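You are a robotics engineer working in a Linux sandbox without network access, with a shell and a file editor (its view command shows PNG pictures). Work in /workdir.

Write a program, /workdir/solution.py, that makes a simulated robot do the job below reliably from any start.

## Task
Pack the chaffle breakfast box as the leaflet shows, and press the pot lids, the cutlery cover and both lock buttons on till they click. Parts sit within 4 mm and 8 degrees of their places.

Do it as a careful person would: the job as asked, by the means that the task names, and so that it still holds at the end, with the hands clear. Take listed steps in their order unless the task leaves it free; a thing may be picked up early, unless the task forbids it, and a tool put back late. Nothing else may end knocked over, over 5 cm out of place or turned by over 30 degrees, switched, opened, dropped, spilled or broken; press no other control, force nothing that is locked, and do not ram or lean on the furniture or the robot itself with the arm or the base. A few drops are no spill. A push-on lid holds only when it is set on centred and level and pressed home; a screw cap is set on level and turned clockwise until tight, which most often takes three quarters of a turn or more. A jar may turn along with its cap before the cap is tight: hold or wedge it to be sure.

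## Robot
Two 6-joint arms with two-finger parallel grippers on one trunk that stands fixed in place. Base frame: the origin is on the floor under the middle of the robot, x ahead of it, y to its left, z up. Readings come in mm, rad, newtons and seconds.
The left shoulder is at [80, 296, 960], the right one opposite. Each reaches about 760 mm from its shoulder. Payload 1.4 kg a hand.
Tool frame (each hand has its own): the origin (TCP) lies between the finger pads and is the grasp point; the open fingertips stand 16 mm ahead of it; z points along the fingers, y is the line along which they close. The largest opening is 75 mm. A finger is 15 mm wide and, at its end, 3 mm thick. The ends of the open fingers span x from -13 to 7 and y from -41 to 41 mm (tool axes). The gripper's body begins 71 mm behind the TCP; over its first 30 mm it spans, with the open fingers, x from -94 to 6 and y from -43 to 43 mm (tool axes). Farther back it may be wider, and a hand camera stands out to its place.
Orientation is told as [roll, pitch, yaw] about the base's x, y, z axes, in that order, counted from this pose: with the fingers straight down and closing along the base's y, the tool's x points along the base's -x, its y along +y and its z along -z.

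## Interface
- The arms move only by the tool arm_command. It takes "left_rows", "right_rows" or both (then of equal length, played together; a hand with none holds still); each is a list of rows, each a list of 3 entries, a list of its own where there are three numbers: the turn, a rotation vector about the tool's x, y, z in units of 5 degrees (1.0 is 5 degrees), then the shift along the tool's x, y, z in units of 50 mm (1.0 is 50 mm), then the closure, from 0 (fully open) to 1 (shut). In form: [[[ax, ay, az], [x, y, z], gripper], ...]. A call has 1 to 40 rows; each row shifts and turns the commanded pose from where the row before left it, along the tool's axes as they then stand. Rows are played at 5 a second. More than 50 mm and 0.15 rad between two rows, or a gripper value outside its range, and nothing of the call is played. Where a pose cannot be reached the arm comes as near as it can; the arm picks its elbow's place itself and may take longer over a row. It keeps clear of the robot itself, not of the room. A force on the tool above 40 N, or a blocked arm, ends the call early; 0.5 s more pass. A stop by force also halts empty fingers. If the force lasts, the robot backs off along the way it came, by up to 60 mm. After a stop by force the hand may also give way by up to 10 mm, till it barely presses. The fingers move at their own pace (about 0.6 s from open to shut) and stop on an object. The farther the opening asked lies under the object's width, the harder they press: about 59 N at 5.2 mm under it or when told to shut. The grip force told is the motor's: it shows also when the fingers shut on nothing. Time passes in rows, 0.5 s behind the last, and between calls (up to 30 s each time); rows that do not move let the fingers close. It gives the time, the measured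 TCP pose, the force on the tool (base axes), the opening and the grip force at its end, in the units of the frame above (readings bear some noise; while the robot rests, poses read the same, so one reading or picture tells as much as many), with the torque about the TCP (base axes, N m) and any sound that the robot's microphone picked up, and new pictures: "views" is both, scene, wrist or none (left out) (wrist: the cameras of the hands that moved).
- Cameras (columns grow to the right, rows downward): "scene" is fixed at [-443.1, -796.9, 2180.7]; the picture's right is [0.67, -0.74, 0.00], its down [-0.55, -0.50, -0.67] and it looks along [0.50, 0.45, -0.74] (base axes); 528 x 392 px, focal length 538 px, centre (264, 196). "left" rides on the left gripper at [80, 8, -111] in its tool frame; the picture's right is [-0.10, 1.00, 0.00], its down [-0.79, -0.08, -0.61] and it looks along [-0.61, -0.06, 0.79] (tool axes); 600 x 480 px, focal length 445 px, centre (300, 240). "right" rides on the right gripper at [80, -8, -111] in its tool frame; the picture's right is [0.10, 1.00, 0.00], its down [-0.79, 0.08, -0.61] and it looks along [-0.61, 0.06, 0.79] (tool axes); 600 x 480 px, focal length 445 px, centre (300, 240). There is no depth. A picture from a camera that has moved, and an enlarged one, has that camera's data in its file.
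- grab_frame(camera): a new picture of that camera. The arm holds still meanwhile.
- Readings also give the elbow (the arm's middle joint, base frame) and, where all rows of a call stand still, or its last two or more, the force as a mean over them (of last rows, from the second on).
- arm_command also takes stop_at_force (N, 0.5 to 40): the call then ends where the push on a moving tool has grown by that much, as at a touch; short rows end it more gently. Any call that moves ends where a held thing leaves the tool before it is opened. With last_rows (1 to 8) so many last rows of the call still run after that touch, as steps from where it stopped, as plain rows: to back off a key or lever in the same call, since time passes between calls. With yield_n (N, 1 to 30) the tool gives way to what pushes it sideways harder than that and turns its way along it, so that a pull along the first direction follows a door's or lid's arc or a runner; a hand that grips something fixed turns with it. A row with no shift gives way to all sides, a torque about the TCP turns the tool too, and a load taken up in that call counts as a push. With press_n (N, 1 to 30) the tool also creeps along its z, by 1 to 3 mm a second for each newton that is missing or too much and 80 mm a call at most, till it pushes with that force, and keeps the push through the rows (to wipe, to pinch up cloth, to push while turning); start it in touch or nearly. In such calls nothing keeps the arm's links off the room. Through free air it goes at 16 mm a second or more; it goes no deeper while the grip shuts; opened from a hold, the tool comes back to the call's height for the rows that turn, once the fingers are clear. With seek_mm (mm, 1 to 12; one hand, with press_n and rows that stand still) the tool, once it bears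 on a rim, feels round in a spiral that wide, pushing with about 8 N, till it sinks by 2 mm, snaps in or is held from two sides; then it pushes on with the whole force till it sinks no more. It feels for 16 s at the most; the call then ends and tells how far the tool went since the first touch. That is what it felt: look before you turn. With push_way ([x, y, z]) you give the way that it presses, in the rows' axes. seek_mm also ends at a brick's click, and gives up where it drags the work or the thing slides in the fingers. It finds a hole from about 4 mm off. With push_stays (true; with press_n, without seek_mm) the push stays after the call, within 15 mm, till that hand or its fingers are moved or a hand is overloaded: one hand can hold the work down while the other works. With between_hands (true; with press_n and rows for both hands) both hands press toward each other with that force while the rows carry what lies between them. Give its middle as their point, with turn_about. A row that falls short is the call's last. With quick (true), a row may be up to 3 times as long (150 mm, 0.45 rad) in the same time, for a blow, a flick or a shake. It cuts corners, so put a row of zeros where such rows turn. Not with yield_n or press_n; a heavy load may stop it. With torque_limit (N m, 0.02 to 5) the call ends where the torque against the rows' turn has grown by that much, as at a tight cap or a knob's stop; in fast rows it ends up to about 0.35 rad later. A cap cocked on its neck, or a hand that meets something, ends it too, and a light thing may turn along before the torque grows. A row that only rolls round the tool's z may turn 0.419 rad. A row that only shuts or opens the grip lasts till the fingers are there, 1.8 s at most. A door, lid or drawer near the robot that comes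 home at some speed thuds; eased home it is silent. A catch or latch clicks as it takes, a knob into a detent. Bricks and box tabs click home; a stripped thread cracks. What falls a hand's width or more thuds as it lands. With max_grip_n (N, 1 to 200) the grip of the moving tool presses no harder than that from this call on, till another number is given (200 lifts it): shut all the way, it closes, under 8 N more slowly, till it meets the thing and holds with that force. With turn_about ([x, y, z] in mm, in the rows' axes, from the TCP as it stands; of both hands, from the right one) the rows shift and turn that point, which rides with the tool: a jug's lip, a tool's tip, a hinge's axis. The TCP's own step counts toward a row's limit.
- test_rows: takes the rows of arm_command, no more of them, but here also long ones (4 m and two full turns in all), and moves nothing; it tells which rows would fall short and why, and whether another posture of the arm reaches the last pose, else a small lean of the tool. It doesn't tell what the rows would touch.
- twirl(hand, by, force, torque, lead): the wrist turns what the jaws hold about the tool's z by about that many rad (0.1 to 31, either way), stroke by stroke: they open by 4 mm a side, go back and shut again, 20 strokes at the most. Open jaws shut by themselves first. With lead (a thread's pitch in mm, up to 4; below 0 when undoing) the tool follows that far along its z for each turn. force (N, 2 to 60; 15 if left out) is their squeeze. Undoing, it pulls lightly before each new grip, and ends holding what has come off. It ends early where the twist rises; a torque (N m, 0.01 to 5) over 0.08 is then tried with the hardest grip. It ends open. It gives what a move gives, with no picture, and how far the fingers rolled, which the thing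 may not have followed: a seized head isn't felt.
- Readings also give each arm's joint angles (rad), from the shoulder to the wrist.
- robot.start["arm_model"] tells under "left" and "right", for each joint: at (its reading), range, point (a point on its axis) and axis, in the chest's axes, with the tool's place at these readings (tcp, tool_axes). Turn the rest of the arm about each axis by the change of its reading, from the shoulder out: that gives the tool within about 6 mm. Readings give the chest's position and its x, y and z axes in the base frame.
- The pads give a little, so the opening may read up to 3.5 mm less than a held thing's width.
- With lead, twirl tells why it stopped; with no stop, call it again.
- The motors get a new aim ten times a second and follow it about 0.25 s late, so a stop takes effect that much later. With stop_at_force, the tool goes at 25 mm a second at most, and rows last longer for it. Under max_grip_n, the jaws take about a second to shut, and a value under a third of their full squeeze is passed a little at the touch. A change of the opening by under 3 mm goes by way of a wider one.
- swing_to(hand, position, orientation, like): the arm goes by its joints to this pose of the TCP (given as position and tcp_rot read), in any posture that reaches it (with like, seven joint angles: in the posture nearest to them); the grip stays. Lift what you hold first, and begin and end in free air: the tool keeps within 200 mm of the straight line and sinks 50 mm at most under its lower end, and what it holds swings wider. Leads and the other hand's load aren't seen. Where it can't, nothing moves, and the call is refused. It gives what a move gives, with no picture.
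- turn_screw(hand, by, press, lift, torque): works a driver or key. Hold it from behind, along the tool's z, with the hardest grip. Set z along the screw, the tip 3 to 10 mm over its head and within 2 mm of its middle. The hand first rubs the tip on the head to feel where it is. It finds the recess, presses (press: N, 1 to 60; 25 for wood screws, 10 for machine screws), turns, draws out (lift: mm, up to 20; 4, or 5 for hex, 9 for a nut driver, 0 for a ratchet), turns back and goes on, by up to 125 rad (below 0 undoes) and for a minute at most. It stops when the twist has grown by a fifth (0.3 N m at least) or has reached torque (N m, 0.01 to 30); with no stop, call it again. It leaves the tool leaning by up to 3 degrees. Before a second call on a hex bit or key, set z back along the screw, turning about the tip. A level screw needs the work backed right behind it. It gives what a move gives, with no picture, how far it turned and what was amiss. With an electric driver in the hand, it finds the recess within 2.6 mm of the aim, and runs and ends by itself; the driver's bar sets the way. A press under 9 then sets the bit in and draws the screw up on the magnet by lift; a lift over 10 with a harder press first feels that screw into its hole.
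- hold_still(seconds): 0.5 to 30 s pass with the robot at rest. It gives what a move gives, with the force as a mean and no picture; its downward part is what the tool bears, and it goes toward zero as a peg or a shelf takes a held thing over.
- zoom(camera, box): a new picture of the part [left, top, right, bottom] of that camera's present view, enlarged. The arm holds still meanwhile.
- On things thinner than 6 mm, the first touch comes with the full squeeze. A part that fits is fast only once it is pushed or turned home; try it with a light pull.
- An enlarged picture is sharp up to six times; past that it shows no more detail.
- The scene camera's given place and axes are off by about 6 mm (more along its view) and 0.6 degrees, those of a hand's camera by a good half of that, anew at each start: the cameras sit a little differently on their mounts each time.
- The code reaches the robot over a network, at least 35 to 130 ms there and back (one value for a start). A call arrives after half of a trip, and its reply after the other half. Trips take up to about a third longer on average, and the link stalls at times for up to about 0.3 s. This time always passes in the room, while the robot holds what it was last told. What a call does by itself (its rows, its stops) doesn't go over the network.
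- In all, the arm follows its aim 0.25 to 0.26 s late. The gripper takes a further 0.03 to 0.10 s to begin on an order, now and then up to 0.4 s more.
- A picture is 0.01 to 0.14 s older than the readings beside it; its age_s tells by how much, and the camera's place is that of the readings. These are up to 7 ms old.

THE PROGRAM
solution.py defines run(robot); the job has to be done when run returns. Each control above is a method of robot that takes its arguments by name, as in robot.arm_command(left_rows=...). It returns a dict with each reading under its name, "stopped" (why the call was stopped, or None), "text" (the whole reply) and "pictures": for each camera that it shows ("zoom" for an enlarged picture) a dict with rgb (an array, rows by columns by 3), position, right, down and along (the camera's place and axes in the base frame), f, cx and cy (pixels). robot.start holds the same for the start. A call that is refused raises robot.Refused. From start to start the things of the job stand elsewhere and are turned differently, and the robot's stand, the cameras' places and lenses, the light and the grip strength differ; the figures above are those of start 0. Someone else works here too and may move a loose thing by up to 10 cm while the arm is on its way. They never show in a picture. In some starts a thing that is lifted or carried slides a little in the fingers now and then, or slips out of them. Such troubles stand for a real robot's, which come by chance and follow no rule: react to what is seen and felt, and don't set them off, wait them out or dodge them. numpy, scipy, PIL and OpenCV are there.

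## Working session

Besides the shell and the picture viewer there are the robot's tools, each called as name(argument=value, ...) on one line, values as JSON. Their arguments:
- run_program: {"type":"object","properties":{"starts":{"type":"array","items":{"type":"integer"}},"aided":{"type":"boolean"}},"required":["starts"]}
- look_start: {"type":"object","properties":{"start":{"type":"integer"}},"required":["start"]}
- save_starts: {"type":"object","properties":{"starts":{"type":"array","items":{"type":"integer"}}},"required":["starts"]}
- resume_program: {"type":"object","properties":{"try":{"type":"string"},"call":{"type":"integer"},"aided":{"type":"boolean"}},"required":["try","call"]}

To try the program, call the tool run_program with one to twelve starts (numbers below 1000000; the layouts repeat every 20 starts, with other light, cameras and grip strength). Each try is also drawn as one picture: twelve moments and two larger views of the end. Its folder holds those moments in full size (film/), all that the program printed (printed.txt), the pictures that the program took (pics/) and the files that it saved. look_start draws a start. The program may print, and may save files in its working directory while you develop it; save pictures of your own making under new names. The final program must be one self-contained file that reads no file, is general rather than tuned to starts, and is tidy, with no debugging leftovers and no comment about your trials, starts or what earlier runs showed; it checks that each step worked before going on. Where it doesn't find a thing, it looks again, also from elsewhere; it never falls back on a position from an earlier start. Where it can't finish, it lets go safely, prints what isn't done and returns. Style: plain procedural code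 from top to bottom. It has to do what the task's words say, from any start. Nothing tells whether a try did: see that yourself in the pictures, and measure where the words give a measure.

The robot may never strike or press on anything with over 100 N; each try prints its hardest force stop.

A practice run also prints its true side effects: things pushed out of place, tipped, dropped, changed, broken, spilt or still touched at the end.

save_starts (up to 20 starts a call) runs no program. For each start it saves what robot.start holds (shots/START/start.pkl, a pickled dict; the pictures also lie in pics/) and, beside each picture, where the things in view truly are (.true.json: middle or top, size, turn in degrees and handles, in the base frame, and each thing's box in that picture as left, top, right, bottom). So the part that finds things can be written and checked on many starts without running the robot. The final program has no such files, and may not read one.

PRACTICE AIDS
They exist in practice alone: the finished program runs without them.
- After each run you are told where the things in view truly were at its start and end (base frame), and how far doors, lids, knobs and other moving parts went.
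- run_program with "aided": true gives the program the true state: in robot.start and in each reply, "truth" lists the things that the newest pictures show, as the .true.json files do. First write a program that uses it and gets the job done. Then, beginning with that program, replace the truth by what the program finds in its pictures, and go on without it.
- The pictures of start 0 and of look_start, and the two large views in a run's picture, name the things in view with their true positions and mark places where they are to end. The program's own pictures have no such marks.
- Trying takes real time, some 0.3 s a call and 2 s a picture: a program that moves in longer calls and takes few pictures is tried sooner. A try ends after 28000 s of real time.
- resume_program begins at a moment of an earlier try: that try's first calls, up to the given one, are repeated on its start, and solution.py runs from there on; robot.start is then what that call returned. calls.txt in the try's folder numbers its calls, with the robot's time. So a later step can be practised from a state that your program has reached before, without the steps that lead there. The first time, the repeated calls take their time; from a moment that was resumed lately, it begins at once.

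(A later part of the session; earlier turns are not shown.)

```bash
mkdir -p /workdir/src && cd /workdir/src && cat > a_geometry.py <<'E'
"""Packs the chaffle breakfast box.

Lengths are in mm and poses are 4 x 4 matrices in the base frame. The box serves to calibrate
both arms. Parts are found by colour and tracked by their outlines; every pick and every
placing is planned against a height map of the table and checked in new pictures.
"""
import itertools

import cv2
import numpy as np
from scipy.spatial import ConvexHull
from scipy.spatial.transform import Rotation

DEG = np.pi / 180
RANDOM = np.random.default_rng(0)


class Setback(Exception):
    """A step did not work and has to be tried anew."""


# ---------------------------------------------------------------- poses

def shift(x=0., y=0., z=0.):
    p = np.stack(np.broadcast_arrays(x, y, z), -1)
    M = np.tile(np.eye(4), p.shape[:-1] + (1, 1))
    M[..., :3, 3] = p
    return M


def about(axis, angle):
    i, j = (axis + 1) % 3, (axis + 2) % 3
    M = np.tile(np.eye(4), np.shape(angle) + (1, 1))
    M[..., i, i] = M[..., j, j] = np.cos(angle)
    M[..., j, i] = np.sin(angle)
    M[..., i, j] = -M[..., j, i]
    return M


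def screw(v):
    """The pose for a shift v[:3] and a rotation vector v[3:]."""
    v = np.array(v, float)
    M = shift(v[..., 0], v[..., 1], v[..., 2])
    M[..., :3, :3] = Rotation.from_rotvec(v[..., 3:]).as_matrix()
    return M


def unscrew(M):
    return np.concatenate([M[..., :3, 3], Rotation.from_matrix(M[..., :3, :3]).as_rotvec()], -1)


def inverse(M):
    out = M.copy()
    out[..., :3, :3] = np.swapaxes(M[..., :3, :3], -1, -2)
    out[..., :3, 3:] = -out[..., :3, :3] @ M[..., :3, 3:]
    return out


def apply(M, points):
    return np.asarray(points, float) @ np.swapaxes(M[..., :3, :3], -1, -2) + M[..., None, :3, 3]


def adjoint(M):
    R = M[:3, :3]
    return np.block([[R, np.cross(M[:3, 3], R.T).T], [np.zeros((3, 3)), R]])


def norm(v):
    return np.linalg.norm(v, axis=-1)


def unit(v):
    return v / (norm(v)[..., None] + 1e-12)


def heading(M):
    return np.arctan2(M[..., 1, 0], M[..., 0, 0])


def weights(*sigmas):
    """The information matrix for three shifts (mm) and three turns (degrees)."""
    return np.diag(1 / (np.array(sigmas) * [1, 1, 1, DEG, DEG, DEG]) ** 2)


# ---------------------------------------------------------------- convex shapes

def block(x0, x1, y0, y1, z0, z1):
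    return np.array(list(itertools.product((x0, x1), (y0, y1), (z0, z1))), float)


def disc(r, heights, x=0., y=0., n=32):
    a = np.arange(n) * 2 * np.pi / n
    return np.vstack([np.c_[x + r * np.cos(a), y + r * np.sin(a), np.full(n, z)] for z in heights])


def rounded(a, b, r, heights):
    t = np.linspace(0, np.pi / 2, 4)
    return np.vstack([np.c_[sx * (a - r + r * np.cos(t)), sy * (b - r + r * np.sin(t)), np.full(4, z)]
                      for sx in (1, -1) for sy in (1, -1) for z in heights])


def solid(corners, grow=0.):
    """The bounding planes and the corners of a convex body."""
    planes = np.unique(np.round(ConvexHull(corners).equations, 4), axis=0)
    return planes - [0, 0, 0, grow], corners


def moved(M, solids):
    back = inverse(M)
    return [(planes @ back, apply(M, corners)) for planes, corners in solids]


def hidden(points, eye, solids):
    """Which points the solids hide from the eye."""
    if not len(points):
        return np.zeros(0, bool)
    length = norm(eye - points)
    rays = (eye - points) / length[:, None]
    ends = np.c_[np.vstack([points.min(0), points.max(0), eye])]
    low, high = ends.min(0) - 12, ends.max(0) + 12
    near = [planes for planes, corners in solids if (corners.max(0) > low).all() and (corners.min(0) < high).all()]
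    if not near:
        return np.zeros(len(points), bool)
    starts = np.cumsum([0] + [len(p) for p in near[:-1]])
    planes = np.vstack(near)
    slope = planes[:, :3] @ rays.T
    t = -(planes[:, :3] @ points.T + planes[:, 3:]) / np.where(abs(slope) < 1e-9, 1e-9, slope)
    enter = np.maximum.reduceat(np.where(slope <= -1e-9, t, 0.6), starts)
    leave = np.minimum.reduceat(np.where(slope > -1e-9, t, length), starts)
    return (np.minimum(leave, length) > np.maximum(enter, 0.6)).any(0)

E
cat > c_arm.py <<'E'

# ---------------------------------------------------------------- the arms

SIDE = {'left': 1, 'right': -1}
OTHER = {'left': 'right', 'right': 'left'}
LOW = np.array([-2.583, -1.536, 0.42, -1.536, 0.25, -2.059])
HIGH = np.array([3.019, 2.059, 3.054, 1.536, 2.89, 2.059])
STICTION = np.array([0.12, 0.4, 0.3, 0.3, 0.25, 0.2]) * DEG
BACKLASH = np.array([0.12, 0.05, 0.05, 0.05, 0.05, 0.05]) * DEG
STIFFNESS = np.array([80, 80, 80, 30, 10, 10]) * 1e3
FULL_OPENING = 75.
FINGERTIP = 16.
FINGER = np.array([[16, -6, 5, 2.5], [-10, -30, 5.5, 6.5], [-20, -39, 6, 10], [-52, -68, 6, 23.5],
                   [-71, -94, 6, 24]])       # z, least x, greatest x, thickness
ARMS = {}
WORLD = {}


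def links(hand, q):
    """The frames of the six joints and of the tool."""
    s, q = SIDE[hand], np.moveaxis(np.asarray(q, float), -1, 0)
    steps = [shift(60, 300 * s, 960) @ about(2, -s * q[0]), shift(20) @ about(1, q[1]),
             shift(z=264) @ about(1, q[2] - np.pi / 2), shift(245, 0, 60) @ about(1, q[3] - np.pi / 2),
             shift(z=-74) @ about(0, s * (q[4] - np.pi / 2)), about(2, s * q[5]),
             shift(-44, 0, -166.3) @ about(1, np.pi)]
    return list(itertools.accumulate(steps, np.matmul))


def joint_screws(hand, frames):
    """How each joint moves the tool, as six columns of screws in the base frame."""
    s = SIDE[hand]
    axes = np.array([F[:3, k] * sign for F, k, sign in zip(frames, (2, 1, 1, 1, 0, 2), (-s, 1, 1, 1, s, s))])
    return np.c_[np.cross([F[:3, 3] for F in frames[:6]], axes), axes].T


def solve_joints(hand, tool):
    """The joint angles for a tool pose; not a number where it is out of reach."""
    s = SIDE[hand]
    wrist = apply(tool, [[-44, 0, -166.3]])[..., 0, :] - [60, 300 * s, 960]
    swing = np.arctan2(wrist[..., 1], wrist[..., 0])
    M = about(2, -swing) @ tool @ about(1, np.pi)
    pitch = np.arctan2(M[..., 0, 2], M[..., 2, 2])
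    out, up = norm(wrist[..., :2]) - 20 + 74 * np.sin(pitch), wrist[..., 2] + 74 * np.cos(pitch)
    upper, fore = 264, np.hypot(245, 60)
    with np.errstate(invalid='ignore'):
        bend = np.arccos((out ** 2 + up ** 2 - upper ** 2 - fore ** 2) / (2 * upper * fore))
    shoulder = np.arctan2(out, up) - np.arctan2(fore * np.sin(bend), upper + fore * np.cos(bend))
    elbow = bend + np.arctan2(60, 245)
    return np.stack([-s * swing, shoulder, elbow, pitch - shoulder - elbow + np.pi,
                     np.pi / 2 - s * np.arcsin(np.clip(M[..., 1, 2], -1, 1)),
                     s * np.arctan2(M[..., 1, 0], M[..., 1, 1])], -1)


def error_terms(hand, q, slack):
    """What a joint's true angle differs by from its reading: offset, sag, backlash, side of the load."""
    F = links(hand, q)
    p = [M[:3, 3] for M in F]
    centres = np.array([p[0], (p[1] + p[2]) / 2, (p[2] + p[3]) / 2, 0.3 * p[3] + 0.7 * p[4], p[4],
                        apply(F[6], [[-44, 0, -90]])[0]])
    force = np.outer([0, 1.47, 0.98, 0.47, 0.4, 0.55], [0, 0, -9.81e-3])
    load = np.cumsum(np.c_[force, np.cross(centres, force)][::-1], 0)[::-1]
    torque = (load * joint_screws(hand, F).T).sum(1)
    return np.hstack([np.diag(v) for v in (np.ones(6), torque, slack, np.tanh(torque / 0.05))])


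def true_joints(hand, q=None):
    arm = ARMS[hand]
    q = arm['q'] if q is None else q
    return q + error_terms(hand, q, arm['slack']) @ arm['errors'][6:]


def read_joints(hand, true):
    """What the joints read when they truly stand at these angles."""
    return true + (true - ARMS[hand]['errors'][6:12]) - true_joints(hand, true - ARMS[hand]['errors'][6:12])


def tool_pose(hand):
    return links(hand, true_joints(hand))[6]


def joint_room(hand, q):
    """How far true joint angles are from the nearest limit; below zero where they cannot be had."""
    read = q - ARMS[hand]['errors'][6:12]
    room = np.minimum(read - LOW, HIGH - read).min(-1)
    return np.nan_to_num(np.minimum(room, q[..., 2] - LOW[2]), nan=-1.)


def nominal_mount(hand):
    s = SIDE[hand]
    along = unit(np.array([-0.6064, -0.0591 * s, 0.793]))
    down = unit(np.cross(along, [-0.097 * s, 0.9953, 0]))
    M = shift(80.4, 7.8 * s, -111)
    M[:3, :3] = np.c_[np.cross(down, along), down, along]
    return M


def mount(hand):
    return nominal_mount(hand) @ screw(ARMS[hand]['errors'][:6])


def finger_corners(side, rows):
    return np.array([(x, side * y, z) for z, x0, x1, thick in rows for x in (x0, x1) for y in (0, thick)])


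FINGER_SOLIDS = {s: [solid(finger_corners(s, rows), 1.5) for rows in (FINGER[:3], FINGER[2:])] for s in (1, -1)}
BODY = [block(-94, 6, -62, 62, -101, -62), block(-74, -14, -30, 30, -200, -101)]
CAMERA = [block(74, 102, -22, 22, -134, -106), block(-14, 76, -6, 6, -130, -112)]
BODY_SOLIDS = [solid(corners, 4) for corners in BODY]
CAMERA_SOLIDS = [solid(corners, 4) for corners in CAMERA]
LINK_SOLIDS = {1: solid(block(-35, 35, -35, 35, -30, 294)), 2: solid(block(-30, 275, -35, 35, -20, 90)),
               3: solid(block(-35, 35, -35, 35, -100, 30))}


def arm_solids(hand, frames, opening, camera=True):
    parts = BODY_SOLIDS + (CAMERA_SOLIDS if camera else [])
    for s in (1, -1):
        parts = parts + moved(shift(y=s * opening / 2), FINGER_SOLIDS[s])
    return moved(frames[6], parts) + [moved(frames[k], [body])[0] for k, body in LINK_SOLIDS.items() if camera]


def read(reply):
    """Takes over the readings of a reply."""
    for hand, arm in ARMS.items():
        if hand + '_position' in reply:
            M = shift(*reply[hand + '_position'])
            M[:3, :3] = Rotation.from_euler('xyz', reply[hand + '_tcp_rot']).as_matrix()
            q = solve_joints(hand, M @ about(1, np.pi))
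            if not q[2] > 0.6:
                q = np.delete(reply[hand + '_joint angles'], 2)
            arm['slack'] = np.clip(arm['slack'] + (q - arm.get('q', q)) / BACKLASH, -1, 1)
            arm.update(q=q, opening=reply[hand + '_opening'], force=np.array(reply[hand + '_wrist_force']))
    return reply


def resync(hand):
    """Sets the commanded pose to the one that is read, so that it is known again."""
    arm, robot = ARMS[hand], WORLD['robot']
    arm['aim'] = arm['q'].copy()
    M = links(hand, arm['aim'])[6] @ about(1, np.pi)
    try:
        read(robot.swing_to(hand=hand, position=M[:3, 3].tolist(),
                            orientation=Rotation.from_matrix(M[:3, :3]).as_euler('xyz').tolist()))
    except robot.Refused:
        pass


def send(hand, path=(), rest=0, **options):
    """Plays commanded joint angles, one set a row, and then some rows at rest."""
    arm = ARMS[hand]
    path = [arm['aim']] + list(path)
    path = np.array(path + [path[-1]] * rest)
    tools = links(hand, path)[6]
    steps = unscrew(inverse(tools[:-1]) @ tools[1:])
    rows = [[(v[3:] / (5 * DEG)).round(6).tolist(), (v[:3] / 50).round(6).tolist(), arm['closure']] for v in steps]
    for first in range(0, len(rows), 40):
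        reply = read(WORLD['robot'].arm_command(**{hand + '_rows': rows[first:first + 40]}, **options))
        arm['aim'] = path[min(first + 40, len(rows))]
        WORLD['heard'] += reply['text'].lower().count('click')
        if reply['stopped'] or 'out of reach' in reply['text']:
            resync(hand)
            raise Setback(f'the {hand} arm stopped: {reply["stopped"] or "out of reach"}')
    return reply


def in_rows(hand, corners, pace):
    """Cuts a path through joint angles into rows, at a share of the greatest speed."""
    dense = np.vstack([np.linspace(a, b, 25)[1:] for a, b in zip(corners, corners[1:])])
    dense = np.vstack([corners[0], dense])
    tools = links(hand, dense)[6]
    steps = unscrew(inverse(tools[:-1]) @ tools[1:])
    cost = np.max([norm(steps[:, :3]) / 48, norm(steps[:, 3:]) / 0.143, abs(np.diff(dense, axis=0)).max(1) / 0.25], 0)
    done = np.r_[0, np.cumsum(cost + 1e-9)] / pace
    marks = np.linspace(0, done[-1], int(done[-1]) + 2)[1:]
    return np.array([np.interp(marks, done, column) for column in dense.T]).T


def grip(hand, opening, force=200):
    ARMS[hand]['closure'] = float(np.clip(1 - opening / FULL_OPENING, 0, 1))
    send(hand, rest=1, max_grip_n=force)


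def straight(hand, start, goal, pieces=6):
    """True joint angles along the straight way between two tool poses."""
    step = unscrew(inverse(start) @ goal)
    return solve_joints(hand, start @ screw(np.linspace(0, 1, pieces + 1)[:, None] * step))


def slide(hand, goal, speed=60., rest=0):
    """Moves the tool straight to a pose (speed in mm/s), with each joint led by its friction."""
    arm = ARMS[hand]
    way = straight(hand, tool_pose(hand), goal)
    if joint_room(hand, way[1:]).min() < -0.03:
        raise Setback(f'the {hand} arm cannot go straight there')
    way = way + np.linspace(arm['q'] - way[0], read_joints(hand, way[-1]) - way[-1], len(way))
    rows = in_rows(hand, way, min(speed / 240, 0.8))
    lead = STICTION * np.tanh(np.diff(rows, axis=0, prepend=way[:1]) / (0.15 * DEG))
    rows = np.clip(rows + lead + arm['sag'], LOW - [0, 0, 0.06, 0, 0, 0], HIGH)
    send(hand, np.vstack([in_rows(hand, [arm['aim'], rows[0]], 1.), rows[1:]]), rest)
    return lead[-1]


def settle(hand, goal, tolerance=0.7, tries=5, speed=60., point=(0, 0, 0)):
    """Slides to a pose and repeats it until a point that rides with the tool reads there."""
    arm = ARMS[hand]
    for _ in range(tries):
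        lead = slide(hand, goal, speed)
        arm['sag'] = np.clip(0.6 * arm['sag'] + 0.4 * (arm['aim'] - lead - arm['q']), -0.6 * DEG, 0.6 * DEG)
        miss = (apply(tool_pose(hand), [point]) - apply(goal, [point]))[0]
        if norm(miss * [1, 1, 0.6]) < tolerance:
            break
    return miss

E
cat > d_space.py <<'E'

# ---------------------------------------------------------------- free space

TABLE = 740.
ORIGIN = np.array([100., -1000.])
MAP_SIZE = (900, 1800)
MARGINS = (1, 2, 4, 7, 12)
PARTS = []


def cells(points):
    ij = (points[..., :2] - ORIGIN).astype(np.int32)
    return np.clip(ij[..., 0], 0, MAP_SIZE[0] - 1), np.clip(ij[..., 1], 0, MAP_SIZE[1] - 1)


def stamp(heights, solids):
    """Raises a height map to the tops of solids."""
    for planes, corners in solids:
        i, j = cells(np.array([corners.min(0) - 10, corners.max(0) + 10]))
        x, y = np.ogrid[i[0]:i[1] + 1, j[0]:j[1] + 1]
        a, b, c, d = planes.T[:, :, None, None].astype(np.float32)
        c = np.where(abs(c) < 1e-4, np.float32(1e-4), c)
        z = -(a * (x + ORIGIN[0] + 0.5).astype(np.float32) + (b * (y + ORIGIN[1] + 0.5) + d).astype(np.float32)) / c
        up = c[:, 0, 0] > 0
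        top = z[up].min(0)
        window = heights[i[0]:i[1] + 1, j[0]:j[1] + 1]
        np.maximum(window, np.where(top > z[~up].max(0), top, 0), out=window)


def standing(without=()):
    return [p for p in PARTS if p['pose'] is not None and not p['hand'] and not any(p is w for w in without)]


def relief(without=(), extra=()):
    """Height maps of all that stands on the table, one for each margin that may be kept from it."""
    things = np.zeros(MAP_SIZE, np.float32)
    for part in standing(without):
        stamp(things, moved(part['pose'], KINDS[part['kind']]['solids']))
    stamp(things, extra)
    return [cv2.dilate(np.maximum(things + 0.5 * m, WORLD['fixtures']), np.ones((2 * m + 1, 2 * m + 1), np.uint8))
            for m in MARGINS]


def finger_cloud(side):
    points = []
    for z in np.r_[16:-8:-2, -8:-72:-4]:
        x0, x1, thick = (np.interp(-z, -FINGER[:, 0], FINGER[:, k]) for k in (1, 2, 3))
        xs = np.linspace(x0, x1, int((x1 - x0) / (4 if z > -8 else 12)) + 2)
        points += [(x, side * y, z) for x in xs for y in (0, thick)]
        points += [(x, side * y, z) for x in (x0, x1) for y in np.arange(4, thick - 2, 4)]
    return np.array(points)


def block_cloud(corners, spacing):
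    low, high = corners.min(0), corners.max(0)
    points = np.array(list(itertools.product(*(np.linspace(a, b, int((b - a) / spacing) + 2) for a, b in zip(low, high)))))
    return points[((points == low) | (points == high)).any(1)]


FINGER_CLOUDS = {s: finger_cloud(s) for s in (1, -1)}
BODY_CLOUD = np.vstack([block_cloud(corners, 20) for corners in BODY + CAMERA])


def fingers(opening):
    return np.vstack([FINGER_CLOUDS[s] + [0, s * opening / 2, 0] for s in (1, -1)])


def above(points, heights):
    return (points[..., 2] - heights[cells(points)]).min(-1)


def clearance(tools, opening, maps):
    """For each tool pose, how many of the margins the hand keeps; 0 where it collides."""
    level = np.zeros(len(tools), int)
    for first in range(0, len(tools), 300):
        some = np.arange(first, min(first + 300, len(tools)))
        some = some[above(apply(tools[some], BODY_CLOUD), maps[3]) > 5]
        points = apply(tools[some], fingers(opening))
        for heights in maps:
            free = above(points, heights) > 0
            some, points = some[free], points[free]
            level[some] += 1
    return level


ARM_BALLS = np.array([(1, 0, 0, z, 45) for z in (0, 90, 180, 264)] + [(2, x, 0, 55, 42) for x in (60, 120, 185, 245)]
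                     + [(4, 0, 0, 0, 42), (6, -44, 0, -125, 36), (6, -44, 30, -78, 52), (6, -44, -30, -78, 52),
                        (6, -22, 25, -30, 36), (6, -22, -25, -30, 36), (6, 0, 25, 0, 22), (6, 0, -25, 0, 22),
                        (6, 86, 0, -120, 26), (6, 35, 0, -120, 26)], float)


def balls(hand, q):
    F = links(hand, q)
    return np.stack([apply(F[int(b[0])], [b[1:4]])[..., 0, :] for b in ARM_BALLS], -2)


def carried(hand):
    """The corners of the part in the hand, in the tool frame."""
    part = ARMS[hand]['part']
    return apply(part['grasp'], KINDS[part['kind']]['cloud']) if part else np.zeros((0, 3))


def arm_gap(hand, q, other_q=None):
    """The distance between the arms, with what they hold, for each set of joint angles."""
    clouds = []
    for h, angles in ((hand, q), (OTHER[hand], true_joints(OTHER[hand]) if other_q is None else other_q)):
        load = carried(h)
        load = load[::len(load) // 24 + 1]
        clouds.append((np.concatenate([balls(h, angles), apply(links(h, angles)[6], load)], -2),
                       np.r_[ARM_BALLS[:, 4], np.full(len(load), 15.)]))
    (a, ra), (b, rb) = clouds
    return (norm(a[..., :, None, :] - b[..., None, :, :]) - ra[:, None] - rb).min((-1, -2))


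def headroom(hand, q, maps):
    """How far the arm and its load stay above the things on the table."""
    cloud = np.vstack([BODY_CLOUD[::3], fingers(ARMS[hand]['opening'])[::11], carried(hand)])
    wrist = balls(hand, q)[..., 6:9, :] - [0, 0, 40]
    return above(np.concatenate([apply(links(hand, q)[6], cloud), wrist], -2), maps[-1])


def raised(hand, q, height):
    """Joint angles with the tool lifted, and drawn back where it would be out of reach."""
    tool = links(hand, q)[6]
    inward = unit(np.array([60, 300 * SIDE[hand]]) - tool[:2, 3])
    for back in (0, 10, 25, 50, 90):
        new = solve_joints(hand, shift(*(inward * back), height) @ tool)
        new[3] = min(new[3], HIGH[3] - 0.02 + ARMS[hand]['errors'][9])
        if joint_room(hand, new) > 0:
            return new
    return q


def home(hand):
    s = SIDE[hand]
    return solve_joints(hand, shift(290, 440 * s, 950) @ about(2, 0.55 * s) @ about(1, np.pi - 0.1))


def route(hand, goal, maps, level=False):
    """A way for the joints that passes over everything, or None."""
    start = true_joints(hand)
    ends = np.array([start, goal])
    least, gap = min(10, headroom(hand, ends, maps).min() - 1), min(15, arm_gap(hand, ends).min() - 1)
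    ways = [[start, goal]]
    for height in (25, 55, 90, 140):
        a, b = raised(hand, start, height), raised(hand, goal, height)
        ways += [[start, b, goal], [start, a, goal], [start, a, b, goal]]
    ways += [[start, raised(hand, start, 70), home(hand), raised(hand, goal, 70), goal]]
    for way in ways:
        if level:
            tools = links(hand, way)[6]
            way = np.vstack([start] + [straight(hand, a, b)[1:] for a, b in zip(tools, tools[1:])])
            if joint_room(hand, way[1:]).min() < 0 or abs(np.diff(way, axis=0)).max() > 1:
                continue
        dense = in_rows(hand, way, 0.3)
        if headroom(hand, dense, maps).min() >= least and arm_gap(hand, dense).min() >= gap:
            return way
    return None


def travel(hand, goal, maps=None, pace=1., rest=0):
    """Brings an arm to true joint angles through free air; the other arm makes way if need be."""
    maps = maps or relief()
    part, other = ARMS[hand]['part'], OTHER[hand]
    level = bool(part) and KINDS[part['kind']].get('full', False)
    crowded = arm_gap(hand, goal) < 20 and not ARMS[other]['part']
    way = None if crowded else route(hand, goal, maps, level) or route(hand, goal, maps)
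    if way is None and norm(true_joints(other) - home(other)) > 0.1 and norm(goal - home(hand)) > 0:
        travel(other, home(other), maps)
        way = route(hand, goal, maps, level) or route(hand, goal, maps)
    if way is None:
        raise Setback(f'no free way for the {hand} arm')
    way = [ARMS[hand]['aim']] + [read_joints(hand, q) + ARMS[hand]['sag'] for q in way[1:]]
    send(hand, in_rows(hand, np.clip(way, LOW - [0, 0, 0.06, 0, 0, 0], HIGH), 0.55 * pace if level else pace), rest)

E
```

```text
(no output)
```

```bash
cd /workdir/dev; cat > col1.py <<'E'
import numpy as np,cv2
from PIL import Image
H=np.zeros((400,400)); C=np.zeros((400,400,3))
for s in range(20):
    for h in ('left','right'):
        im=cv2.blur(np.array(Image.open(f'/workdir/shots/{s}/pics/000_{h}.png').convert('RGB')).astype(np.float32),(3,3))
        g=np.abs(cv2.Laplacian(im,-1,ksize=3)).sum(2)<25
        a=im[g]; l=np.log(a+10); u=((l[:,0]-l[:,1]+2)*100).astype(int).clip(0,399); v=((l[:,2]-l[:,1]+2.5)*100).astype(int).clip(0,399)
        np.add.at(H,(v,u),1); np.add.at(C,(v,u),a)
im=(C/np.maximum(H,1)[...,None]*1.4*np.clip(np.log(H+1)/3,0,1)[...,None]).clip(0,255).astype(np.uint8)
im=cv2.resize(im,None,fx=3,fy=3,interpolation=0)
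for k in np.arange(-2.5,2,.5):
    x=int((k+2)*300); y=int((k+2.5)*300); cv2.line(im,(x,0),(x,1200),(70,70,70)); cv2.line(im,(0,y),(1200,y),(70,70,70)); cv2.putText(im,str(k),(x,15),0,.5,(255,255,255)); cv2.putText(im,str(k),(0,y),0,.5,(255,255,255))
Image.fromarray(im[:1000]).save('/tmp/m.png')
E
python3 col1.py
```

```text
(no output)
```

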